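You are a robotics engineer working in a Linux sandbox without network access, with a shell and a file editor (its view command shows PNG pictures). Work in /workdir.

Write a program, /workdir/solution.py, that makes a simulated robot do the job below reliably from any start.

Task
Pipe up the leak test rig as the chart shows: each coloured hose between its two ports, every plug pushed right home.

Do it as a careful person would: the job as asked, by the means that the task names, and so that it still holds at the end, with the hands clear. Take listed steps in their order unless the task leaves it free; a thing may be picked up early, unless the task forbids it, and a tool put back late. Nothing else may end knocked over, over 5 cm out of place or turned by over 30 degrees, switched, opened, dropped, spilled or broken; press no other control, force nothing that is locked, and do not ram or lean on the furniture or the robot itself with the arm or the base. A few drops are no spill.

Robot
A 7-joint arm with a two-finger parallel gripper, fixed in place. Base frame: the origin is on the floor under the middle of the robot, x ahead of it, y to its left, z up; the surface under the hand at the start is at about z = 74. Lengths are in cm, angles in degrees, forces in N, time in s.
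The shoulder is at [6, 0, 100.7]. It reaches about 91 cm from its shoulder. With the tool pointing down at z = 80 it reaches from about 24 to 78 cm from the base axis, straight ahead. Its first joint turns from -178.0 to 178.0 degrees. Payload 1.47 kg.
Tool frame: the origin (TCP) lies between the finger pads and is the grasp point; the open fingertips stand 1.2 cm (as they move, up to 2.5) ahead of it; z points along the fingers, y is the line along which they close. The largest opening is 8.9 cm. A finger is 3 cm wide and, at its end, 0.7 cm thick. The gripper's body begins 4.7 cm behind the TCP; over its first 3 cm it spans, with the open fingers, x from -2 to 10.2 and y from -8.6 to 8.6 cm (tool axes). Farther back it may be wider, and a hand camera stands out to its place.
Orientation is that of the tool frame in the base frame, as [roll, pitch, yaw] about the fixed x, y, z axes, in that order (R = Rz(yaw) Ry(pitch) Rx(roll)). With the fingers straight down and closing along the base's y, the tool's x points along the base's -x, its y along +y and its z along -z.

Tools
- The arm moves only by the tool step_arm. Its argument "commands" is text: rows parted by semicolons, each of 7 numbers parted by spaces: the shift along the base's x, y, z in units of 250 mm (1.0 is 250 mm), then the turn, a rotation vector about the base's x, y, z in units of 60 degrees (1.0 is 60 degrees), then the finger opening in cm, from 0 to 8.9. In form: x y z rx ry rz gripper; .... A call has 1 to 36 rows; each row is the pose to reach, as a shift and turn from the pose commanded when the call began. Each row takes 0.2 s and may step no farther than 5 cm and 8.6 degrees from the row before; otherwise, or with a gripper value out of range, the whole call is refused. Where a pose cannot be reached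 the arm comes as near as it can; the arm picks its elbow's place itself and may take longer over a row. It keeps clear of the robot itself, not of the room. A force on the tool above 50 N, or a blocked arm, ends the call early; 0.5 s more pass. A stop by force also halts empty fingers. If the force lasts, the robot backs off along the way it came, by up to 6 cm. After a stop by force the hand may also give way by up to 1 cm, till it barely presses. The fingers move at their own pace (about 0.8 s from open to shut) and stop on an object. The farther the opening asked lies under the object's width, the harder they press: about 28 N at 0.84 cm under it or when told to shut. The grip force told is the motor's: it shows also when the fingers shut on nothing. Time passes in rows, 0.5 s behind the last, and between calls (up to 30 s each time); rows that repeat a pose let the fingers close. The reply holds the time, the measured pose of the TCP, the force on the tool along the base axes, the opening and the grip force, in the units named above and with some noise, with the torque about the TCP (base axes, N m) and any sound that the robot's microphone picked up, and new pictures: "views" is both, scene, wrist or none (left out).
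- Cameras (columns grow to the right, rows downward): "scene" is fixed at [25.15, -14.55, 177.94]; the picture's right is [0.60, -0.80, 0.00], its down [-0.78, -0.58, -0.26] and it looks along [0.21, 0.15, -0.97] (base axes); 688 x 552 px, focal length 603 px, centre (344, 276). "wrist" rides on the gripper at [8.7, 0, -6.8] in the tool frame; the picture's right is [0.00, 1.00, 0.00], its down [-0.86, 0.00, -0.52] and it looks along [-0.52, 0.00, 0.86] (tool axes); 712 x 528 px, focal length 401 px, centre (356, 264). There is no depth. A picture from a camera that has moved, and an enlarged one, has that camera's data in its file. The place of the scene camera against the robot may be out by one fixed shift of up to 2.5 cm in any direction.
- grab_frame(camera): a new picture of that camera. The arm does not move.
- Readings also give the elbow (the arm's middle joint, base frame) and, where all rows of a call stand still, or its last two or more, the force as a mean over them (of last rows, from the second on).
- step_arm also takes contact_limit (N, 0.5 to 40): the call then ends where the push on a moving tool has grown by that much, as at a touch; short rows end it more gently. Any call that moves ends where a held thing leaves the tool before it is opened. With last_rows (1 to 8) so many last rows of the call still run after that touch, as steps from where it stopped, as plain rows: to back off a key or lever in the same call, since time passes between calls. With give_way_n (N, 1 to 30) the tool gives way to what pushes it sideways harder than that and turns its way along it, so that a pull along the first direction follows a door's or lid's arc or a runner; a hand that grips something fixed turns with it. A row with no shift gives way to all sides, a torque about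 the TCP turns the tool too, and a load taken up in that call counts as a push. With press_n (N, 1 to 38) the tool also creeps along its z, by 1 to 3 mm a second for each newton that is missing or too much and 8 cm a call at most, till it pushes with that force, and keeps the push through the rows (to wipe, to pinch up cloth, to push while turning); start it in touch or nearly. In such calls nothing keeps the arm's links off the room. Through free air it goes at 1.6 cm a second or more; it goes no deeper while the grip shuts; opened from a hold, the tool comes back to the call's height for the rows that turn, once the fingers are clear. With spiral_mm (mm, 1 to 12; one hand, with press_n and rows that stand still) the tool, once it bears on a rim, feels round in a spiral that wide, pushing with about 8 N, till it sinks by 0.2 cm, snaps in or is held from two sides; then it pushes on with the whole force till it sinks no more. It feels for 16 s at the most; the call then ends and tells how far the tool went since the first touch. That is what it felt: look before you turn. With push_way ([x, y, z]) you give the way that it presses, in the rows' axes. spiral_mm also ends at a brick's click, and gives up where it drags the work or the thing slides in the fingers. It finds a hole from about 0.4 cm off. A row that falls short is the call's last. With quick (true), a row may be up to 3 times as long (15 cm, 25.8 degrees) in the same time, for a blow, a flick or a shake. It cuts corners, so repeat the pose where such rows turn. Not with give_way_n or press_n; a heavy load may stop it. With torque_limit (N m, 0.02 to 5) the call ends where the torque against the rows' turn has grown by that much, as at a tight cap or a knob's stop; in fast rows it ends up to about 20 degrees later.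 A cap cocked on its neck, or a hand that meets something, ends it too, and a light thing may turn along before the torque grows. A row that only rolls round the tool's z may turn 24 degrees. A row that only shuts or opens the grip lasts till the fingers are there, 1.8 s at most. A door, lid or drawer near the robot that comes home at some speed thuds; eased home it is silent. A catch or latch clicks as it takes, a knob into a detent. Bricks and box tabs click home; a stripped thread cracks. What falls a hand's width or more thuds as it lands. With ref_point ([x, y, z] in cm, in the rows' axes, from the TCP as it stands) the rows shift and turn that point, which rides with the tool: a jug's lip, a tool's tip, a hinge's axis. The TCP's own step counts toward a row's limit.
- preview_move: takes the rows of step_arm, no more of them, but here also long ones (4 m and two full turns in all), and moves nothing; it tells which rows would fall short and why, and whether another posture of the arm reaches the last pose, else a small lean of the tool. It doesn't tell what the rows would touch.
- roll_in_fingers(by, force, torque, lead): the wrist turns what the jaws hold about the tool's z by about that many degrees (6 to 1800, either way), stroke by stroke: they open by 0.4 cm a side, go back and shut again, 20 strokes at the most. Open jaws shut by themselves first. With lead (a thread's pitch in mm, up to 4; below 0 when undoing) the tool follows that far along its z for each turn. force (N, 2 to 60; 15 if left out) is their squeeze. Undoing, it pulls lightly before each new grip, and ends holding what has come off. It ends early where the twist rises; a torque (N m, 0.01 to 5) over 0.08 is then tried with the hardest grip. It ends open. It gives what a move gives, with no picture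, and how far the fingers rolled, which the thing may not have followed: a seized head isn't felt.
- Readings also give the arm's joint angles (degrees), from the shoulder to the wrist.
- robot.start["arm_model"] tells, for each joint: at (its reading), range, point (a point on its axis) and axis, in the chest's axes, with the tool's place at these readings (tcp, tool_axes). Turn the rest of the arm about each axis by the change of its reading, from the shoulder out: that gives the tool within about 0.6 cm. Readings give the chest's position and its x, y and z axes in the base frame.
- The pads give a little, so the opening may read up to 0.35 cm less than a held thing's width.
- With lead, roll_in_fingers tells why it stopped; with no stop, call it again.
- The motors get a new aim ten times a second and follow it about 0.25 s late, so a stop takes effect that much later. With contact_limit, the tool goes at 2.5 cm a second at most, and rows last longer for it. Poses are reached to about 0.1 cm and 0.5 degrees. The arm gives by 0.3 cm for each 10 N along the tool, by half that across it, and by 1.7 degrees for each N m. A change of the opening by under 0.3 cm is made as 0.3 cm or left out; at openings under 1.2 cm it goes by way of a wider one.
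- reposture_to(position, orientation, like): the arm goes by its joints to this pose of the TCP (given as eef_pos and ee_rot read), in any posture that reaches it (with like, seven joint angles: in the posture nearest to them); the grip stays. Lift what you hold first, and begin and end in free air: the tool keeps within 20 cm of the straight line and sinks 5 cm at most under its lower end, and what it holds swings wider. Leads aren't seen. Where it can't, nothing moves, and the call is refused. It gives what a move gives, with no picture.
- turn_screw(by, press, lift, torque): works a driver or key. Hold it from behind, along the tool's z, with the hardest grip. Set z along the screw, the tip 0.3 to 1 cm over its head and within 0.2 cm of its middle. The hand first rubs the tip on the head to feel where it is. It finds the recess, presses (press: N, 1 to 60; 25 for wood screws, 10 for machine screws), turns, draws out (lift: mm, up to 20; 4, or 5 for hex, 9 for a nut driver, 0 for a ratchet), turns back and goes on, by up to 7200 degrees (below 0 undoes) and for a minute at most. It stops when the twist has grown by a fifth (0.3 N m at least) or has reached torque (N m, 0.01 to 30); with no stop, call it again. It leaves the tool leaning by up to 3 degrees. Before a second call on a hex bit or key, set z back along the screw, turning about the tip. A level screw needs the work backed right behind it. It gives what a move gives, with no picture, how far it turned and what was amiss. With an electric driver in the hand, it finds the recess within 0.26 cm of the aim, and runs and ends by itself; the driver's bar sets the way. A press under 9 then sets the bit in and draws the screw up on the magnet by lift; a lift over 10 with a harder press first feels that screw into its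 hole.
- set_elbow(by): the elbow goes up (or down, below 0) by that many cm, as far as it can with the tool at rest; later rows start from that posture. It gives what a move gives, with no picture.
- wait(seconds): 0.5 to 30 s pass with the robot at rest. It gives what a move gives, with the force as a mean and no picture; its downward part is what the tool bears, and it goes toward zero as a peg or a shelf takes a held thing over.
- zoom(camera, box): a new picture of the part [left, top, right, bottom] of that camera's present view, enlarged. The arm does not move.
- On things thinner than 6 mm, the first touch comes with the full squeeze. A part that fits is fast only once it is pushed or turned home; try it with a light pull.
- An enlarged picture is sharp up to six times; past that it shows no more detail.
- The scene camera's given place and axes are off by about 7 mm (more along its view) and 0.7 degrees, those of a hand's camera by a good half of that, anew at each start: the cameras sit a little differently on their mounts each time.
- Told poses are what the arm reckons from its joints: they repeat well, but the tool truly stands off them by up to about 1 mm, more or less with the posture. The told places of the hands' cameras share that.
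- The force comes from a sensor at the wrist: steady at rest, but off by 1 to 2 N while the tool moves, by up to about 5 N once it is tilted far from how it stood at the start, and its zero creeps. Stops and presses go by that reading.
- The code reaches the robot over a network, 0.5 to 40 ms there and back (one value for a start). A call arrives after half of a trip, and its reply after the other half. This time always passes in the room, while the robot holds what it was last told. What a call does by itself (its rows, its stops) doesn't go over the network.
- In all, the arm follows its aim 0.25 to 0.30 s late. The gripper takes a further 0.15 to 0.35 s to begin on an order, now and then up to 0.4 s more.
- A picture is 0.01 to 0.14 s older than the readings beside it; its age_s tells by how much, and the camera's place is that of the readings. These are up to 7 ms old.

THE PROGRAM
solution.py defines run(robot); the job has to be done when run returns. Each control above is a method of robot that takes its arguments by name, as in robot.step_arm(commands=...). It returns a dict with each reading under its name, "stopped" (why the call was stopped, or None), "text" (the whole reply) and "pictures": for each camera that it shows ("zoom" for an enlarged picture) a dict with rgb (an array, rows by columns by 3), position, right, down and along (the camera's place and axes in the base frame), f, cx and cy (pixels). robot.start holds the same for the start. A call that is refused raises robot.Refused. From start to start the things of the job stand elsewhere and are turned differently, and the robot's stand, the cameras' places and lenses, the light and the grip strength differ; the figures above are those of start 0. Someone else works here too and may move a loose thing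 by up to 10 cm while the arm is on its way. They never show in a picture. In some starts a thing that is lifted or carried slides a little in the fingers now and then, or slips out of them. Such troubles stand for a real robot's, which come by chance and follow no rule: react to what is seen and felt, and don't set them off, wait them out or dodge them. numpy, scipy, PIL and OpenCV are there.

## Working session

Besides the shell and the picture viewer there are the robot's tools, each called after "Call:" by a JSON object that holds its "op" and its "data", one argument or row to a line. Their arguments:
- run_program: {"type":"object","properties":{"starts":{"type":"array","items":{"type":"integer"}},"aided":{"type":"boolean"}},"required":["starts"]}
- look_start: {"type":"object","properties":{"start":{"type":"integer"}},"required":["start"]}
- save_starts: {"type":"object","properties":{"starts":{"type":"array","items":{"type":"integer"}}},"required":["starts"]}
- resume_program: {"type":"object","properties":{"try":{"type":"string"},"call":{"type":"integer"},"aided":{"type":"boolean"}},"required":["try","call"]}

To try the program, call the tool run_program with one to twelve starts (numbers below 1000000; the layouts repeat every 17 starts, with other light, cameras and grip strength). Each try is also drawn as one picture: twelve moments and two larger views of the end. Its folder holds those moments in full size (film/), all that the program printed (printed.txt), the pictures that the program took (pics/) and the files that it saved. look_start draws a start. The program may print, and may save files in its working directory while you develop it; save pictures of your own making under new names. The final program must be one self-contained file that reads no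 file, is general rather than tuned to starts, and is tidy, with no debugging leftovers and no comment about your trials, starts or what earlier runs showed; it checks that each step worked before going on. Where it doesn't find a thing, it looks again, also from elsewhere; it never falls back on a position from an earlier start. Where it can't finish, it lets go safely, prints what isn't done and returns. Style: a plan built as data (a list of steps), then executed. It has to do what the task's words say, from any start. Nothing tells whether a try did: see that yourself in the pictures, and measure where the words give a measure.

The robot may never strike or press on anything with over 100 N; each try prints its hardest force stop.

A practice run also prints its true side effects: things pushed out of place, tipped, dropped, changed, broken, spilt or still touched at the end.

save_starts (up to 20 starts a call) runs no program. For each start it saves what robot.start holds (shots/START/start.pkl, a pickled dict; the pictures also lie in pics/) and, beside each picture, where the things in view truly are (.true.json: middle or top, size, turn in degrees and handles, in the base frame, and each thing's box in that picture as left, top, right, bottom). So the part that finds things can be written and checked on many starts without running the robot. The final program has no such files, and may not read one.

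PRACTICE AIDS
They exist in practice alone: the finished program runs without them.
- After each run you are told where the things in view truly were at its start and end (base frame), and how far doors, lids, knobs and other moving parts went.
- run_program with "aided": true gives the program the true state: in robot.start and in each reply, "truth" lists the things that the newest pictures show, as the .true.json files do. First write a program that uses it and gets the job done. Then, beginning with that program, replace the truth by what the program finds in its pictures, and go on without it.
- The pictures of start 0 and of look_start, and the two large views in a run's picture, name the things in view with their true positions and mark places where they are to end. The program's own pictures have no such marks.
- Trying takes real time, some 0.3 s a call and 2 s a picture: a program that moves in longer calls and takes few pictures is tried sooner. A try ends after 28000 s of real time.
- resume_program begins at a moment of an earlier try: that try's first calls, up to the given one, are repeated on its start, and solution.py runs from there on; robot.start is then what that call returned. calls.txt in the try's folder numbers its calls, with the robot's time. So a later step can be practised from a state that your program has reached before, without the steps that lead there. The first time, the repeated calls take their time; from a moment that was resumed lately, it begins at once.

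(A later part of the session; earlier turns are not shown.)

```bash
cd /workdir && grep -n -B4 '^! bring' runs/020_start25/trace.txt runs/020_start14/trace.txt | cut -c1-190; grep -n -i 'stop\|force on' runs/020_start25/trace.txt | cut -c1-260; grep -n -B3 -A1 "pop" runs/020_start25/trace.txt | cut -c1-200
```

```text
runs/020_start25/trace.txt-130-   87 step_a 1  133.3 [26.74, 36.88, 77.54] [-145, -31, -102] F [0.1, 0.3, 1.1] op 1.48 q [77, 30, 1, 116, -38, 70, -165]  
runs/020_start25/trace.txt-131-   88 step_a 4  134.8 [22.87, 35.34, 84.4] [-145, -31, -102] F [0.0, 0.4, 0.5] op 1.48 q [79, 18, 4, 120, -34, 78, -166]  
runs/020_start25/trace.txt-132-< pick held [-0.83 0.00 2.94] ang32.3 y0.000 s0.00
runs/020_start25/trace.txt-133-> bring B SHUT 180 
runs/020_start25/trace.txt:134:! bring out of reach
--
runs/020_start25/trace.txt-426-   299 step_a 1  422.7 [41.21, 26.96, 77.34] [136, -19, 169] F [-0.7, -0.2, -0.2] op 1.52 q [14, 19, 7, 138, 79, 45, 150]  {'stops so far': '1, the hardest at 
runs/020_start25/trace.txt-427-   300 step_a 4  424.2 [37.6, 22.92, 83.18] [136, -19, 169] F [-0.4, 0.4, -0.1] op 1.52 q [12, 1, 4, 148, 71, 50, 157]  {'stops so far': '1, the hardest at 50 
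runs/020_start25/trace.txt-428-< pick held [-0.46 -0.00 3.14] ang38.3 y0.000 s0.00
runs/020_start25/trace.txt-429-> bring D FILL 0 
runs/020_start25/trace.txt:430:! bring out of reach
--
runs/020_start25/trace.txt-970-   697 step_a 1  911.5 [32.19, 35.83, 77.98] [145, -6, -169] F [-0.5, -0.5, 0.3] op 1.48 q [29, 14, 17, 140, 70, 29, 151]  {'stops so far': '1, the hardest at 
runs/020_start25/trace.txt-971-   698 step_a 4  912.9 [30.27, 30.58, 83.71] [145, -6, -169] F [-0.3, -0.3, -0.5] op 1.48 q [25, -5, 14, 151, 62, 39, 158]  {'stops so far': '1, the hardest at
runs/020_start25/trace.txt-972-< pick held [-0.44 0.00 2.90] ang37.9 y0.000 s0.00
runs/020_start25/trace.txt-973-> bring A OPEN 180 
runs/020_start25/trace.txt:974:! bring out of reach
--
runs/020_start14/trace.txt-592-   445 step_a 1  523.0 [36.81, 1.92, 75.55] [-180, -16, -157] F [-0.5, -0.6, 0.3] op 1.48 q [3, 7, 3, 148, -8, 40, 170]  
runs/020_start14/trace.txt-593-   446 step_a 4  524.4 [35.07, 1.14, 83.34] [-180, -16, -157] F [-0.6, -0.3, 0.5] op 1.48 q [3, -10, 3, 150, -5, 55, 166]  
runs/020_start14/trace.txt-594-< pick held [-0.79 0.00 3.09] ang31.9 y0.000 s0.00
runs/020_start14/trace.txt-595-> bring D FILL 0 
runs/020_start14/trace.txt:596:! bring out of reach
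129:   86 step_a 6 {'contact_limit': 6} 132.0 [26.73, 36.88, 77.52] [-145, -31, -102] F [0.1, 0.5, 0.8] op 3.0 q [77, 30, 1, 116, -38, 70, -165] stopped in row 6: the force on the tool changed by as much as was asked; the commanded pose now lies on the row's l
140:   92 step_a 2 {'contact_limit': 4} 142.3 [18.84, 42.71, 77.11] [180, -58, 165] F [0.2, -0.1, 0.4] op 1.48 q [52, 35, -2, 115, 54, 74, -152] stopped in row 2: the force on the tool changed by as much as was asked; the commanded pose now lies on the row's l
190:   126 step_a 1  190.6 [46.57, 46.02, 81.51] [180, 30, 135] F [0.1, 0.9, 1.3] op 1.48 q [67, 44, -12, 83, -24, 63, -64] stopped in row 1: the force on the tool passed its limit at 50 N (the readings are from after the stop); the commanded pose is now the m
191:   127 step_a 1  191.3 [46.57, 46.02, 81.51] [180, 30, 135] F [-1.8, -1.3, 6.0] op 1.48 q [67, 44, -12, 83, -24, 63, -64]  {'stops so far': '1, the hardest at 50 N'}
192:   128 step_a 1  192.1 [46.61, 45.98, 81.54] [180, 30, 135] F [-2.5, -1.0, 10.5] op 1.48 q [67, 43, -12, 84, -24, 62, -64]  {'stops so far': '1, the hardest at 50 N'}
193:   129 step_a 1  192.8 [46.54, 45.97, 81.54] [178, 30, 134] F [-1.6, -0.7, 13.9] op 1.48 q [67, 42, -12, 86, -25, 60, -63]  {'stops so far': '1, the hardest at 50 N'}
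194:   130 step_a 1  193.6 [46.49, 46.06, 81.5] [179, 32, 135] F [-2.0, -2.2, 18.5] op 1.48 q [68, 44, -13, 84, -25, 63, -63]  {'stops so far': '1, the hardest at 50 N'}
195:   131 step_a 1  194.4 [46.62, 46.09, 81.51] [-179, 31, 135] F [-0.4, 0.0, 18.3] op 1.48 q [67, 44, -12, 82, -24, 64, -64]  {'stops so far': '1, the hardest at 50 N'}
197:   132 step_a 1  195.1 [46.64, 46.09, 81.51] [-179, 31, 135] F [-0.5, 0.6, 11.5] op 1.48 q [67, 44, -12, 82, -24, 65, -65]  {'stops so far': '1, the hardest at 50 N'}
198:   133 step_a 1  195.9 [46.66, 46.09, 81.52] [-179, 30, 136] F [1.4, 2.2, 4.1] op 1.48 q [67, 45, -12, 82, -24, 65, -65]  {'stops so far': '1, the hardest at 50 N'}
200:   134 step_a 1  197.7 [46.65, 46.09, 81.51] [-179, 30, 135] F [0.0, 0.3, 0.4] op 2.76 q [67, 44, -12, 82, -24, 65, -65]  {'stops so far': '1, the hardest at 50 N'}
201:   135 step_a 5 {'contact_limit': 15} 199.2 [45.13, 47.28, 82.85] [-178, 30, 136] F [0.1, 0.5, 0.0] op 2.76 q [68, 45, -11, 79, -23, 69, -65]  {'stops so far': '1, the hardest at 50 N'}
202:   136 step_a 6  201.0 [43.9, 48.78, 98.78] [-178, 30, 136] F [0.2, 0.3, -0.1] op 2.76 q [68, 40, -9, 61, -23, 90, -73]  {'stops so far': '1, the hardest at 50 N'}
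203:   137 step_a 1  202.8 [43.9, 48.8, 98.85] [-178, 30, 136] F [0.3, 0.5, 0.2] op 8.88 q [69, 40, -9, 61, -23, 90, -73]  {'stops so far': '1, the hardest at 50 N'}
209:   139 repost 1  205.2 [31.19, 51.7, 121.08] [166, -22, 62] F [0.0, 0.2, 0.4] op 8.88 q [76, 7, -5, 76, -17, 78, 12]  {'stops so far': '1, the hardest at 50 N'}
210:   140 repost 1  207.7 [18.36, 57.41, 92.57] [180, -10, -10] F [-0.3, 0.3, 0.1] op 8.88 q [82, 25, 0, 92, -11, 64, 96]  {'stops so far': '1, the hardest at 50 N'}
212:   142 repost 1  209.1 [5.96, 59.6, 89.76] [180, -52, -9] F [0.4, 0.3, 0.3] op 8.88 q [108, 47, 0, 70, -44, 92, 127]  {'stops so far': '1, the hardest at 50 N'}
216:   144 repost 1  216.4 [12.11, 51.92, 98.81] [162, -54, -172] F [-0.1, -0.5, -0.2] op 8.88 q [61, 18, 0, 103, 54, 84, -136]  {'stops so far': '1, the hardest at 50 N'}
217:   145 step_a 1  218.0 [12.09, 51.92, 98.8] [162, -54, -172] F [0.1, -0.3, -0.2] op 2.36 q [61, 18, 1, 103, 54, 84, -136]  {'stops so far': '1, the hardest at 50 N'}
218:   146 step_a 5  219.6 [12.71, 54.47, 83.02] [163, -55, -172] F [0.1, -0.1, -0.3] op 2.36 q [62, 37, 1, 100, 56, 74, -148]  {'stops so far': '1, the hardest at 50 N'}
220:   148 step_a 1  220.5 [12.69, 55.3, 78.89] [163, -54, -173] F [0.2, -0.4, -0.6] op 2.36 q [62, 42, 2, 98, 57, 70, -150]  {'stops so far': '1, the hardest at 50 N'}
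221:   149 step_a 6 {'contact_limit': 6} 222.2 [12.68, 55.6, 76.89] [163, -54, -173] F [-0.4, -0.7, 1.1] op 2.36 q [62, 45, 3, 97, 58, 69, -151]  {'stops so far': '1, the hardest at 50 N'}
222:   150 step_a 1  223.6 [12.68, 55.59, 76.88] [162, -54, -173] F [-0.3, -0.3, -0.1] op 1.48 q [62, 45, 3, 97, 58, 69, -152]  {'stops so far': '1, the hardest at 50 N'}
223:   151 step_a 4  224.9 [12.33, 54.2, 84.69] [163, -54, -173] F [0.0, -0.4, -1.0] op 1.48 q [62, 33, 2, 103, 57, 73, -147]  {'stops so far': '1, the hardest at 50 N'}
226:   152 step_a 36  232.8 [13.89, 45.06, 110.72] [140, 7, 31] F [0.2, 0.2, 0.5] op 1.48 q [106, 36, -31, 52, -8, 130, 39]  {'stops so far': '1, the hardest at 50 N'}
227:   153 step_a 28  238.9 [47.98, 17.76, 113.96] [180, -58, -45] F [0.1, 0.9, 0.4] op 1.48 q [131, -30, -62, 114, -78, 112, 114]  {'stops so far': '1, the hardest at 50 N'}
228:   154 step_a 12  242.0 [48.6, 21.32, 84.93] [-180, -58, -45] F [0.3, 0.2, 0.5] op 1.48 q [169, -42, -111, 125, -90, 98, 147]  {'stops so far': '1, the hardest at 50 N'}
232:   156 step_a 17  246.0 [53.19, 25.65, 86.74] [180, 32, -45] F [-0.6, 0.0, -0.4] op 1.48 q [143, -78, -92, 93, -46, 83, 97]  {'stops so far': '1, the hardest at 50 N'}
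239:   159 step_a 6  247.9 [52.94, 25.7, 83.13] [-180, 32, -45] F [-0.3, -0.2, -0.5] op 1.48 q [142, -80, -94, 95, -49, 80, 97]  {'stops so far': '1, the hardest at 50 N'}
241:   160 step_a 1  248.7 [52.94, 25.72, 82.8] [-180, 32, -45] F [-0.1, 0.2, -0.3] op 1.48 q [142, -80, -94, 95, -49, 79, 97]  {'stops so far': '1, the hardest at 50 N'}
242:   161 step_a 1  249.5 [52.95, 25.71, 82.5] [-180, 32, -45] F [-0.2, 0.0, -0.3] op 1.48 q [142, -81, -95, 95, -49, 79, 97]  {'stops so far': '1, the hardest at 50 N'}
243:   162 step_a 1  250.2 [52.94, 25.75, 82.36] [-180, 32, -45] F [-0.6, -1.0, 2.2] op 1.48 q [142, -81, -95, 95, -49, 79, 97]  {'stops so far': '1, the hardest at 50 N'}
244:   163 step_a 1  251.0 [52.97, 25.74, 82.24] [-180, 32, -45] F [-1.4, -1.7, 5.3] op 1.48 q [142, -81, -95, 95, -49, 79, 97]  {'stops so far': '1, the hardest at 50 N'}
247:   164 step_a 1  251.7 [53.0, 25.61, 81.83] [-179, 33, -45] F [-0.8, 0.3, 4.3] op 1.48 q [141, -82, -95, 95, -49, 78, 96]  {'stops so far': '1, the hardest at 50 N'}
248:   165 step_a 1  252.6 [53.02, 25.65, 81.78] [-179, 33, -45] F [-2.2, -2.5, 8.9] op 1.48 q [142, -82, -95, 95, -49, 79, 96]  {'stops so far': '1, the hardest at 50 N'}
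249:   166 step_a 1  253.4 [53.01, 25.64, 81.74] [-179, 33, -44] F [-0.6, 0.6, 11.3] op 1.48 q [142, -82, -95, 95, -49, 78, 96]  {'stops so far': '1, the hardest at 50 N'}
250:   167 step_a 1  254.1 [53.02, 25.66, 81.65] [-179, 33, -44] F [-1.1, -1.2, 14.5] op 1.48 q [142, -82, -95, 95, -49, 78, 96]  {'stops so far': '1, the hardest at 50 N'}
251:   168 step_a 1  254.9 [53.05, 25.64, 81.57] [-179, 33, -44] F [-1.2, -0.7, 17.8] op 1.48 q [142, -82, -95, 95, -49, 78, 95]  {'stops so far': '1, the hardest at 50 N'}
252:   169 step_a 1  255.7 [53.03, 25.66, 81.19] [-179, 33, -45] F [-0.5, 0.6, 13.3] op 1.48 q [142, -82, -96, 95, -50, 78, 96]  {'heard': 'snap', 'stops so far': '1, the hardest at 50 N'}
253:   170 step_a 1  256.4 [53.07, 25.67, 81.17] [-180, 33, -45] F [-1.0, -1.0, 18.3] op 1.48 q [142, -82, -96, 95, -49, 78, 95]  {'stops so far': '1, the hardest at 50 N'}
254:   171 step_a 1  257.2 [53.04, 25.68, 81.21] [-179, 32, -44] F [-1.2, -0.8, 18.9] op 1.48 q [142, -81, -96, 96, -50, 77, 96]  {'stops so far': '1, the hardest at 50 N'}
255:   172 step_a 1  257.9 [53.14, 25.69, 81.14] [179, 33, -46] F [-0.9, -2.4, 18.2] op 1.48 q [143, -81, -96, 94, -49, 79, 96]  {'stops so far': '1, the hardest at 50 N'}
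256:   173 step_a 1  258.7 [53.12, 25.61, 81.11] [-180, 34, -45] F [-0.3, 0.7, 19.6] op 1.48 q [142, -82, -96, 94, -49, 78, 95]  {'stops so far': '1, the hardest at 50 N'}
257:   174 step_a 1  259.4 [53.03, 25.58, 81.14] [-178, 33, -44] F [0.3, -0.6, 20.1] op 1.48 q [141, -83, -95, 96, -51, 77, 96]  {'stops so far': '1, the hardest at 50 N'}
259:   175 step_a 1  260.2 [53.04, 25.58, 81.14] [-178, 33, -44] F [-0.9, -1.0, 12.7] op 1.48 q [141, -83, -95, 96, -51, 77, 95]  {'stops so far': '1, the hardest at 50 N'}
260:   176 step_a 1  261.0 [53.04, 25.59, 81.14] [-178, 33, -44] F [-0.3, 0.9, 4.8] op 1.48 q [141, -83, -95, 96, -51, 78, 96]  {'stops so far': '1, the hardest at 50 N'}
261:   177 step_a 1  261.7 [53.05, 25.61, 81.15] [-178, 33, -44] F [-1.8, 0.7, -1.6] op 1.48 q [141, -83, -95, 96, -51, 78, 96]  {'stops so far': '1, the hardest at 50 N'}
263:   178 step_a 1  262.9 [53.18, 25.56, 81.26] [-178, 33, -44] F [-0.5, -0.3, -0.2] op 2.76 q [141, -83, -95, 96, -50, 78, 96]  {'stops so far': '1, the hardest at 50 N'}
264:   179 step_a 5 {'contact_limit': 15} 264.5 [54.51, 24.22, 82.84] [-178, 33, -44] F [0.0, 0.0, -0.3] op 2.76 q [141, -82, -94, 93, -49, 80, 94]  {'stops so far': '1, the hardest at 50 N'}
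265:   180 step_a 6  266.2 [55.92, 22.82, 98.92] [-178, 33, -44] F [0.0, -0.3, 0.1] op 2.76 q [145, -70, -85, 78, -38, 96, 94]  {'stops so far': '1, the hardest at 50 N'}
266:   181 step_a 1  268.0 [55.93, 22.83, 98.93] [-178, 33, -44] F [0.1, -0.2, -0.1] op 8.84 q [145, -70, -85, 78, -38, 96, 94]  {'stops so far': '1, the hardest at 50 N'}
272:   183 repost 1  271.4 [55.5, 12.82, 97.34] [-180, 8, -32] F [-0.2, 0.1, 0.0] op 8.84 q [13, 12, -1, 100, 6, 74, 43]  {'stops so far': '1, the hardest at 50 N'}
274:   185 repost 1  272.5 [54.65, 12.62, 110.74] [-169, -3, -32] F [-0.4, 0.2, -0.1] op 8.84 q [13, -3, -1, 100, 6, 73, 43]  {'stops so far': '1, the hardest at 50 N'}
275:   186 repost 1  275.2 [29.38, 30.33, 102.2] [-155, -57, -54] F [0.4, 0.7, 0.7] op 8.84 q [80, -10, 3, 132, -54, 88, 142]  {'stops so far': '1, the hardest at 50 N'}
276:   187 repost 1  276.3 [29.36, 29.65, 93.69] [-180, -66, -33] F [0.0, 0.6, 0.8] op 8.84 q [79, 6, 5, 132, -55, 89, 143]  {'stops so far': '1, the hardest at 50 N'}
280:   189 repost 1  278.9 [29.48, 30.24, 102.63] [-153, -58, -56] F [0.3, 0.6, 0.6] op 8.84 q [78, -10, 6, 132, -55, 89, 143]  {'stops so far': '1, the hardest at 50 N'}
281:   190 repost 1  280.6 [50.77, 18.4, 112.76] [-162, -15, -72] F [-0.4, 0.2, -0.3] op 8.84 q [29, -11, 1, 109, -19, 68, 105]  {'stops so far': '1, the hardest at 50 N'}
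282:   191 repost 1  281.6 [51.97, 19.12, 99.85] [-177, -17, -68] F [0.1, 0.2, 0.1] op 8.84 q [28, 4, 2, 109, -19, 68, 105]  {'stops so far': '1, the hardest at 50 N'}
283:   192 step_a 1  283.2 [51.99, 19.11, 99.88] [-177, -17, -68] F [0.2, 0.5, 0.1] op 2.24 q [28, 4, 2, 109, -19, 68, 105]  {'stops so far': '1, the hardest at 50 N'}
284:   193 step_a 5  284.8 [51.64, 22.0, 84.11] [-177, -18, -68] F [0.1, 0.3, 0.4] op 2.24 q [30, 17, 2, 118, -25, 48, 117]  {'stops so far': '1, the hardest at 50 N'}
286:   195 step_a 1  285.6 [51.69, 22.5, 80.34] [-178, -14, -67] F [-0.2, 0.3, 0.0] op 2.24 q [28, 21, 2, 119, -23, 42, 115]  {'stops so far': '1, the hardest at 50 N'}
287:   196 step_a 6 {'contact_limit': 6} 287.4 [51.59, 22.83, 78.27] [-178, -14, -66] F [-0.2, 0.2, 0.3] op 2.24 q [28, 24, 2, 119, -24, 40, 115]  {'stops so far': '1, the hardest at 50 N'}
288:   197 step_a 1  288.8 [51.65, 22.81, 78.23] [-178, -14, -66] F [2.1, -1.0, 1.1] op 1.6 q [28, 24, 2, 119, -24, 39, 115]  {'stops so far': '1, the hardest at 50 N'}
289:   198 step_a 4  290.1 [51.74, 21.47, 86.04] [-178, -14, -66] F [-0.3, 0.1, -0.2] op 1.56 q [27, 14, 3, 118, -20, 49, 109]  {'stops so far': '1, the hardest at 50 N'}
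292:   199 step_a 3  291.5 [49.47, 20.77, 94.99] [-178, -14, -66] F [-0.2, 0.4, -0.2] op 1.56 q [27, 3, 4, 117, -16, 61, 106]  {'stops so far': '1, the hardest at 50 N'}
293:   200 step_a 20  296.1 [52.51, 39.13, 87.04] [-180, 45, -65] F [0.1, -0.9, 0.1] op 1.52 q [16, 33, 12, 96, 46, 59, 65]  {'stops so far': '1, the hardest at 50 N'}
300:   203 step_a 5  297.8 [52.43, 39.13, 83.36] [172, 44, -71] F [-0.3, -0.3, -0.3] op 1.52 q [17, 40, 11, 91, 43, 62, 69]  {'stops so far': '1, the hardest at 50 N'}
302:   204 step_a 1  298.6 [52.55, 39.09, 83.08] [172, 44, -71] F [-0.5, -0.5, 0.0] op 1.52 q [17, 40, 11, 91, 43, 62, 68]  {'stops so far': '1, the hardest at 50 N'}
303:   205 step_a 1  299.3 [52.51, 39.11, 82.86] [172, 44, -71] F [-0.5, -0.3, 1.3] op 1.52 q [17, 40, 11, 91, 43, 62, 68]  {'stops so far': '1, the hardest at 50 N'}
304:   206 step_a 1  300.1 [52.51, 39.18, 82.62] [172, 44, -71] F [-0.3, 1.1, 1.9] op 1.52 q [17, 41, 11, 91, 44, 61, 68]  {'stops so far': '1, the hardest at 50 N'}
305:   207 step_a 1  300.9 [52.52, 39.18, 82.45] [172, 44, -71] F [-1.9, -0.7, 5.7] op 1.52 q [17, 41, 11, 91, 44, 62, 68]  {'stops so far': '1, the hardest at 50 N'}
308:   208 step_a 1  301.6 [52.33, 39.07, 82.09] [178, 45, -66] F [-1.7, -0.1, 4.1] op 1.52 q [16, 39, 13, 96, 46, 56, 62]  {'stops so far': '1, the hardest at 50 N'}
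309:   209 step_a 1  302.4 [52.34, 39.05, 81.95] [-178, 46, -64] F [-4.4, -2.5, 8.8] op 1.48 q [15, 38, 14, 98, 48, 54, 58]  {'stops so far': '1, the hardest at 50 N'}
310:   210 step_a 1  303.1 [52.34, 39.05, 81.89] [-178, 46, -63] F [-4.3, -2.9, 11.9] op 1.48 q [16, 38, 14, 98, 48, 54, 58]  {'stops so far': '1, the hardest at 50 N'}
< truncated lines 98-485 >
...6.1] op 1.48 q [55, 15, -14, 131, 69, 33, 67]  {'stops so far': '1, the hardest at 50 N'}
933:   668 step_a 1  881.2 [39.92, 37.09, 81.62] [179, 34, -86] F [-0.8, 0.4, 18.2] op 1.48 q [55, 15, -14, 132, 70, 33, 68]  {'stops so far': '1, the hardest at 50 N'}
934:   669 step_a 1  881.9 [39.95, 37.13, 81.53] [179, 33, -86] F [-0.7, 0.2, 19.5] op 1.48 q [55, 15, -14, 131, 68, 33, 68]  {'stops so far': '1, the hardest at 50 N'}
935:   670 step_a 1  882.7 [39.92, 37.11, 81.5] [179, 34, -86] F [-0.3, -0.3, 19.0] op 1.48 q [55, 15, -14, 132, 70, 32, 68]  {'stops so far': '1, the hardest at 50 N'}
936:   671 step_a 1  883.4 [39.88, 37.22, 81.18] [179, 31, -86] F [3.0, 2.2, 11.6] op 1.48 q [56, 15, -14, 131, 66, 31, 71]  {'heard': 'snap', 'stops so far': '1, the hardest at 50 N'}
937:   672 step_a 1  884.2 [39.92, 37.19, 81.13] [179, 33, -86] F [-1.0, -1.1, 19.6] op 1.48 q [55, 16, -14, 131, 68, 32, 68]  {'stops so far': '1, the hardest at 50 N'}
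938:   673 step_a 1  885.0 [39.91, 37.29, 81.17] [178, 31, -86] F [0.2, 0.6, 17.0] op 1.48 q [56, 16, -14, 131, 66, 32, 72]  {'stops so far': '1, the hardest at 50 N'}
939:   674 step_a 1  885.7 [39.97, 37.25, 81.14] [177, 32, -86] F [-2.9, -1.6, 21.6] op 1.52 q [55, 16, -14, 130, 66, 34, 71]  {'stops so far': '1, the hardest at 50 N'}
940:   675 step_a 1  886.5 [39.91, 37.19, 81.07] [179, 34, -86] F [-0.2, 3.0, 17.5] op 1.48 q [55, 16, -13, 131, 70, 32, 66]  {'stops so far': '1, the hardest at 50 N'}
941:   676 step_a 1  887.2 [39.85, 37.22, 81.07] [-180, 33, -85] F [0.0, 1.4, 19.7] op 1.48 q [55, 15, -13, 132, 71, 30, 66]  {'stops so far': '1, the hardest at 50 N'}
943:   677 step_a 1  888.0 [39.83, 37.25, 81.09] [-180, 32, -85] F [1.6, 2.1, 11.7] op 1.48 q [56, 15, -13, 132, 70, 30, 68]  {'stops so far': '1, the hardest at 50 N'}
944:   678 step_a 1  888.8 [39.85, 37.27, 81.11] [180, 32, -85] F [1.6, 1.4, 4.2] op 1.48 q [56, 15, -14, 132, 68, 30, 69]  {'stops so far': '1, the hardest at 50 N'}
945:   679 step_a 1  889.5 [39.86, 37.28, 81.14] [180, 31, -86] F [1.7, 0.2, -0.9] op 1.48 q [56, 15, -14, 131, 67, 30, 70]  {'stops so far': '1, the hardest at 50 N'}
947:   680 step_a 1  890.7 [39.73, 37.29, 81.05] [180, 31, -86] F [-0.2, -0.3, 0.2] op 2.76 q [56, 15, -14, 132, 67, 30, 70]  {'stops so far': '1, the hardest at 50 N'}
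948:   681 step_a 5 {'contact_limit': 15} 892.2 [39.94, 35.27, 82.64] [180, 31, -86] F [-0.3, 0.0, -0.4] op 2.76 q [55, 11, -15, 134, 63, 31, 72]  {'stops so far': '1, the hardest at 50 N'}
949:   682 step_a 6  894.0 [39.98, 33.4, 98.91] [180, 31, -86] F [-0.5, -0.3, -0.4] op 2.76 q [51, -10, -16, 131, 34, 47, 100]  {'stops so far': '1, the hardest at 50 N'}
950:   683 step_a 1  895.8 [40.05, 33.46, 98.9] [180, 31, -86] F [-0.2, -0.3, -0.1] op 8.88 q [51, -10, -16, 131, 34, 47, 100]  {'stops so far': '1, the hardest at 50 N'}
956:   685 repost 1  897.4 [46.46, 20.14, 103.62] [-180, 8, -40] F [-0.5, 0.2, 0.0] op 8.88 q [29, -3, -6, 108, 7, 78, 61]  {'stops so far': '1, the hardest at 50 N'}
958:   687 repost 1  899.1 [33.58, 34.47, 108.43] [167, -20, -36] F [0.1, 0.0, 0.1] op 8.88 q [62, 5, 0, 92, -18, 99, 99]  {'stops so far': '1, the hardest at 50 N'}
959:   688 repost 1  900.6 [15.28, 46.21, 100.27] [-179, -66, -40] F [0.0, 0.4, 0.5] op 8.88 q [100, 36, 0, 77, -42, 119, 137]  {'stops so far': '1, the hardest at 50 N'}
963:   690 repost 1  902.5 [24.29, 27.78, 100.28] [162, -25, -91] F [0.4, -0.1, -0.2] op 8.88 q [58, -1, -2, 112, 2, 100, 150]  {'stops so far': '1, the hardest at 50 N'}
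964:   691 repost 1  904.2 [28.11, 21.14, 93.44] [132, -24, -163] F [-0.1, -0.1, -0.1] op 8.88 q [10, -14, 1, 147, 46, 82, 162]  {'stops so far': '1, the hardest at 50 N'}
965:   692 step_a 1  905.5 [28.11, 21.19, 93.46] [132, -24, -163] F [-0.1, -0.2, -0.4] op 2.96 q [10, -14, 1, 147, 46, 82, 163]  {'stops so far': '1, the hardest at 50 N'}
966:   693 step_a 5  907.1 [31.69, 31.66, 81.97] [131, -24, -163] F [-0.3, -0.5, -0.3] op 2.96 q [18, 14, 10, 136, 61, 61, 155]  {'stops so far': '1, the hardest at 50 N'}
968:   695 step_a 3  908.4 [31.88, 34.64, 79.65] [146, -6, -168] F [-0.2, -0.6, -0.2] op 2.96 q [28, 9, 16, 142, 67, 32, 154]  {'stops so far': '1, the hardest at 50 N'}
969:   696 step_a 6 {'contact_limit': 6} 910.1 [32.2, 35.83, 77.98] [145, -6, -168] F [-0.1, -0.2, -0.1] op 2.96 q [29, 14, 17, 140, 70, 30, 151]  {'stops so far': '1, the hardest at 50 N'}
970:   697 step_a 1  911.5 [32.19, 35.83, 77.98] [145, -6, -169] F [-0.5, -0.5, 0.3] op 1.48 q [29, 14, 17, 140, 70, 29, 151]  {'stops so far': '1, the hardest at 50 N'}
971:   698 step_a 4  912.9 [30.27, 30.58, 83.71] [145, -6, -169] F [-0.3, -0.3, -0.5] op 1.48 q [25, -5, 14, 151, 62, 39, 158]  {'stops so far': '1, the hardest at 50 N'}
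977:   700 step_a 4  914.3 [30.35, 30.59, 89.73] [145, -6, -169] F [-0.2, -0.2, -0.6] op 1.48 q [24, -14, 13, 149, 54, 48, 169]  {'stops so far': '1, the hardest at 50 N'}
979:   701 step_a 20  919.0 [39.61, 21.91, 77.76] [180, -52, -75] F [0.2, 0.3, 0.4] op 1.48 q [42, 32, 12, 116, -44, 79, 158]  {'stops so far': '1, the hardest at 50 N'}
980:   702 step_a 2 {'contact_limit': 4} 920.0 [39.69, 21.88, 76.92] [180, -52, -75] F [0.4, 0.1, 0.8] op 1.48 q [43, 33, 12, 116, -45, 78, 158]  {'stops so far': '1, the hardest at 50 N'}
982:   703 step_a 1  921.5 [39.7, 21.88, 76.92] [180, -52, -75] F [0.1, 0.0, 0.7] op 2.8 q [43, 33, 12, 116, -45, 78, 158]  {'stops so far': '1, the hardest at 50 N'}
983:   704 step_a 5 {'contact_limit': 15} 923.1 [39.67, 21.88, 79.41] [180, -52, -75] F [0.4, 0.0, 0.4] op 2.8 q [42, 30, 12, 116, -44, 80, 156]  {'stops so far': '1, the hardest at 50 N'}
984:   705 step_a 4  924.5 [39.66, 21.83, 87.92] [180, -52, -75] F [0.4, 0.2, 0.1] op 2.8 q [42, 19, 13, 116, -41, 88, 149]  {'stops so far': '1, the hardest at 50 N'}
985:   706 step_a 1  926.0 [39.69, 21.85, 87.93] [180, -52, -75] F [0.4, 0.0, 0.1] op 8.88 q [42, 19, 13, 116, -41, 88, 149]  {'stops so far': '1, the hardest at 50 N'}
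990:   707 repost 1  927.4 [31.47, 24.89, 89.73] [-180, -52, -30] F [0.3, 0.1, 0.4] op 8.88 q [64, -7, 8, 147, -55, 68, 137]  {'stops so far': '1, the hardest at 50 N'}
992:   709 repost 1  929.6 [42.58, 18.6, 92.62] [180, -10, -30] F [-0.1, -0.2, 0.1] op 8.88 q [31, -12, 0, 138, -11, 50, 68]  {'stops so far': '1, the hardest at 50 N'}
996:   711 repost 1  931.5 [41.66, 19.59, 101.75] [-177, -14, -70] F [-0.1, -0.2, 0.0] op 8.88 q [32, -13, 4, 123, -14, 71, 110]  {'stops so far': '1, the hardest at 50 N'}
997:   712 repost 1  933.1 [39.49, 19.5, 95.66] [180, -35, -108] F [0.3, 0.0, 0.2] op 8.88 q [41, 9, 1, 108, -17, 94, 153]  {'stops so far': '1, the hardest at 50 N'}
998:   713 step_a 1  934.9 [39.5, 19.45, 95.64] [180, -35, -108] F [0.1, 0.0, 0.1] op 3.04 q [41, 9, 1, 108, -17, 94, 153]  {'stops so far': '1, the hardest at 50 N'}
999:   714 step_a 4  936.3 [40.03, 21.06, 83.77] [-180, -36, -108] F [0.3, 0.2, 0.0] op 3.04 q [41, 21, 1, 113, -18, 78, 159]  {'stops so far': '1, the hardest at 50 N'}
1001:   716 step_a 1  937.1 [40.08, 21.35, 79.84] [-180, -33, -107] F [0.2, 0.3, 0.0] op 3.04 q [40, 24, 1, 116, -18, 70, 159]  {'stops so far': '1, the hardest at 50 N'}
1002:   717 step_a 6 {'contact_limit': 6} 938.9 [40.19, 21.68, 77.85] [180, -32, -108] F [0.2, -0.1, 0.1] op 3.04 q [40, 26, 1, 116, -18, 68, 160]  {'stops so far': '1, the hardest at 50 N'}
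1003:   718 step_a 1  940.3 [40.19, 21.68, 77.85] [180, -32, -108] F [0.2, 0.0, 0.3] op 1.48 q [40, 26, 1, 116, -18, 68, 160]  {'stops so far': '1, the hardest at 50 N'}
1004:   719 step_a 4  941.6 [39.88, 20.62, 85.79] [-180, -32, -108] F [0.2, -0.3, -0.2] op 1.48 q [40, 16, 1, 116, -17, 77, 157]  {'stops so far': '1, the hardest at 50 N'}
1007:   720 step_a 5  943.2 [37.56, 32.67, 94.95] [-180, -32, -108] F [0.3, -0.5, -0.3] op 1.48 q [48, 24, 5, 89, -12, 99, 163]  {'stops so far': '1, the hardest at 50 N'}
1008:   721 step_a 36  951.1 [41.26, 42.16, 98.38] [180, 31, 106] F [0.3, 0.0, -0.7] op 1.48 q [44, 36, 26, 68, -34, 104, -38]  {'stops so far': '1, the hardest at 50 N'}
1009:   722 step_a 10  953.6 [43.06, 49.64, 87.16] [180, 32, 135] F [0.1, 0.2, 0.1] op 1.48 q [47, 46, 27, 73, -48, 84, -53]  {'stops so far': '1, the hardest at 50 N'}
1016:   725 step_a 6  955.5 [43.15, 49.47, 83.43] [-180, 32, 135] F [0.0, 0.0, 0.5] op 1.48 q [47, 49, 26, 74, -49, 81, -51]  {'stops so far': '1, the hardest at 50 N'}
1018:   726 step_a 1  956.3 [43.13, 49.46, 83.14] [-180, 32, 135] F [0.2, 0.1, 0.6] op 1.48 q [47, 49, 26, 74, -49, 81, -50]  {'stops so far': '1, the hardest at 50 N'}
1019:   727 step_a 1  957.1 [43.11, 49.52, 82.92] [-180, 32, 135] F [-0.3, 0.6, 1.8] op 1.48 q [47, 49, 26, 74, -49, 81, -50]  {'stops so far': '1, the hardest at 50 N'}
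1020:   728 step_a 1  957.8 [43.07, 49.58, 82.73] [-180, 32, 135] F [-1.1, 0.9, 3.1] op 1.48 q [47, 49, 26, 74, -49, 80, -50]  {'stops so far': '1, the hardest at 50 N'}
1021:   729 step_a 1  958.6 [43.08, 49.6, 82.61] [-180, 32, 135] F [-1.4, -0.9, 5.9] op 1.48 q [47, 50, 26, 74, -49, 81, -50]  {'stops so far': '1, the hardest at 50 N'}
1024:   730 step_a 1  959.4 [42.98, 49.51, 82.24] [179, 32, 135] F [0.2, 0.7, 6.2] op 1.48 q [47, 48, 26, 76, -50, 78, -49]  {'stops so far': '1, the hardest at 50 N'}
1025:   731 step_a 1  960.1 [43.01, 49.52, 82.24] [179, 32, 134] F [-0.6, -0.6, 9.9] op 1.48 q [47, 49, 26, 76, -50, 79, -49]  {'stops so far': '1, the hardest at 50 N'}
1026:   732 step_a 1  960.9 [43.01, 49.53, 82.2] [179, 32, 134] F [-1.4, -1.8, 13.6] op 1.48 q [47, 49, 26, 75, -50, 79, -49]  {'stops so far': '1, the hardest at 50 N'}
1027:   733 step_a 1  961.6 [43.05, 49.54, 82.19] [179, 31, 135] F [-0.7, -1.0, 16.3] op 1.48 q [46, 49, 27, 76, -51, 79, -49]  {'stops so far': '1, the hardest at 50 N'}
1028:   734 step_a 1  962.4 [43.04, 49.55, 82.14] [179, 32, 135] F [-1.3, -2.0, 18.5] op 1.48 q [46, 49, 27, 76, -51, 79, -49]  {'stops so far': '1, the hardest at 50 N'}
1029:   735 step_a 1  963.1 [43.02, 49.55, 82.13] [179, 32, 134] F [0.1, -0.9, 19.8] op 1.48 q [46, 49, 27, 76, -51, 79, -48]  {'stops so far': '1, the hardest at 50 N'}
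1030:   736 step_a 1  963.9 [43.04, 49.56, 82.13] [179, 32, 134] F [0.6, -0.4, 19.5] op 1.48 q [46, 49, 27, 75, -51, 79, -49]  {'stops so far': '1, the hardest at 50 N'}
1031:   737 step_a 1  964.7 [43.14, 49.53, 82.15] [180, 29, 135] F [-1.0, -0.4, 20.0] op 1.48 q [44, 49, 28, 76, -50, 78, -50]  {'stops so far': '1, the hardest at 50 N'}
1032:   738 step_a 1  965.4 [42.97, 49.53, 82.03] [177, 31, 134] F [-0.8, 0.7, 21.4] op 1.48 q [45, 48, 28, 78, -51, 77, -47]  {'stops so far': '1, the hardest at 50 N'}
1033:   739 step_a 1  966.2 [42.81, 49.65, 81.54] [178, 34, 134] F [1.3, 2.0, 13.5] op 1.48 q [47, 50, 26, 76, -53, 79, -46]  {'heard': 'snap', 'stops so far': '1, the hardest at 50 N'}
1034:   740 step_a 1  967.0 [42.92, 49.64, 81.52] [179, 33, 134] F [0.2, 1.1, 18.7] op 1.48 q [47, 50, 27, 76, -52, 79, -48]  {'stops so far': '1, the hardest at 50 N'}
1035:   741 step_a 1  967.7 [42.93, 49.61, 81.55] [178, 32, 134] F [-1.0, 1.3, 19.0] op 1.48 q [46, 49, 27, 77, -51, 78, -48]  {'stops so far': '1, the hardest at 50 N'}
1036:   742 step_a 1  968.5 [42.88, 49.6, 81.53] [177, 32, 133] F [-1.0, -0.7, 22.3] op 1.48 q [46, 49, 27, 78, -52, 77, -46]  {'stops so far': '1, the hardest at 50 N'}
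1037:   743 step_a 1  969.2 [42.83, 49.69, 81.51] [178, 34, 134] F [0.3, 1.5, 20.3] op 1.48 q [48, 50, 26, 75, -52, 80, -47]  {'stops so far': '1, the hardest at 50 N'}
1038:   744 step_a 1  970.0 [42.9, 49.72, 81.52] [180, 34, 135] F [-1.0, 0.7, 20.3] op 1.48 q [48, 51, 26, 74, -52, 81, -48]  {'stops so far': '1, the hardest at 50 N'}
1040:   745 step_a 1  970.8 [42.9, 49.73, 81.52] [180, 34, 135] F [-0.3, 1.3, 13.4] op 1.48 q [48, 51, 26, 74, -52, 81, -49]  {'stops so far': '1, the hardest at 50 N'}
1041:   746 step_a 1  971.5 [42.92, 49.73, 81.52] [-180, 33, 135] F [-0.1, 2.2, 6.4] op 1.48 q [48, 51, 26, 73, -51, 81, -49]  {'stops so far': '1, the hardest at 50 N'}
1042:   747 step_a 1  972.3 [42.94, 49.74, 81.53] [-179, 33, 135] F [0.0, 0.5, 1.5] op 1.48 q [48, 51, 26, 73, -51, 81, -49]  {'stops so far': '1, the hardest at 50 N'}
1044:   748 step_a 1  973.5 [42.95, 49.74, 81.59] [-179, 34, 136] F [-0.3, 0.0, 1.2] op 2.76 q [48, 52, 26, 72, -51, 82, -50]  {'stops so far': '1, the hardest at 50 N'}
1045:   749 step_a 5 {'contact_limit': 15} 975.0 [41.57, 51.19, 83.17] [-179, 34, 136] F [0.2, 0.3, 0.8] op 2.76 q [50, 52, 26, 69, -50, 85, -50]  {'stops so far': '1, the hardest at 50 N'}
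1046:   750 step_a 6  976.8 [40.2, 52.39, 98.77] [-179, 34, 136] F [0.3, -0.1, 0.0] op 2.76 q [57, 48, 26, 49, -48, 104, -61]  {'stops so far': '1, the hardest at 50 N'}
1047:   751 step_a 1  978.3 [40.18, 52.43, 98.87] [-179, 34, 136] F [0.0, 0.0, 0.3] op 8.88 q [57, 48, 26, 49, -48, 104, -62]  {'stops so far': '1, the hardest at 50 N'}
1052:   753 repost 1  980.5 [48.35, 34.41, 111.05] [170, -3, 36] F [-0.2, -0.3, -0.1] op 8.88 q [33, 13, 13, 78, -13, 88, 10]  {'stops so far': '1, the hardest at 50 N'}
1053:   754 repost 1  982.7 [53.13, 15.04, 102.34] [180, 20, -80] F [-0.4, -0.4, -0.2] op 8.88 q [14, 3, -5, 106, 21, 73, 82]  {'stops so far': '1, the hardest at 50 N'}
1055:   756 repost 1  986.7 [18.46, 49.85, 102.3] [180, 20, 170] F [-0.1, 0.0, 0.3] op 8.88 q [79, 7, 6, 101, -21, 75, -79]  {'stops so far': '1, the hardest at 50 N'}
1068:   758 repost 1  989.1 [35.25, 31.93, 109.89] [180, 0, 45] F [-0.1, 0.0, -0.5] op 8.88 q [48, -9, 0, 105, 0, 84, 3]  {'stops so far': '1, the hardest at 50 N'}
810-> bring IN AIR 180 
811-   586 step_a 4  777.8 [30.81, 41.55, 93.6] [180, -6, 22] F [25.3, 2.6, -26.0] op 1.48 q [55, 1, 6, 122, -5, 52, 42]  {'stops so far': '1, the hardest at 50 N'}
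812-   587 repost 1  778.7 [30.74, 41.52, 93.58] [180, -6, 22] F [23.7, 1.8, -24.1] op 1.48 q [55, 1, 6, 122, -5, 52, 42]  {'stops so far': '1, the hardest at 50 N'}
813:   588 step_a 24  784.0 [38.25, 53.82, 88.51] [-180, 34, 135] F [-0.4, 0.6, 0.3] op 1.48 q [65, 49, 10, 62, -37, 88, -55]  {'heard': 'pop', 'stops so far': '1, the hardest at 50 N'}
814-   589 repost 1  785.0 [39.46, 53.14, 87.12] [180, 32, 135] F [-0.4, 0.6, -0.1] op 1.48 q [68, 48, 1, 66, -30, 82, -58]  {'stops so far': '1, the hardest at 50 N'}
--
899-   644 step_a 1  845.8 [42.53, 50.24, 83.64] [180, 30, 135] F [0.0, 0.0, 0.7] op 3.0 q [64, 45, 0, 76, -30, 72, -59]  {'stops so far': '1, the hardest at 50 N'}
900-   645 step_a 6 {'contact_limit': 6} 847.6 [43.11, 49.54, 81.76] [180, 30, 135] F [-1.4, 0.2, 3.0] op 3.0 q [63, 46, 0, 78, -30, 69, -58]  {'stops so far': '1, the hardest at 50 N'}
901-   646 step_a 1  848.9 [43.15, 49.52, 81.75] [180, 30, 135] F [0.6, 0.5, 2.5] op 1.52 q [63, 46, 0, 78, -31, 69, -58]  {'stops so far': '1, the hardest at 50 N'}
902:   647 step_a 8  851.9 [43.13, 49.4, 84.56] [180, 30, 135] F [0.0, 0.3, -0.1] op 1.48 q [63, 43, 0, 77, -30, 72, -59]  {'heard': 'pop', 'stops so far': '1, the hardest at 50 N'}
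903-> lay_free_end red OPEN -40 
```

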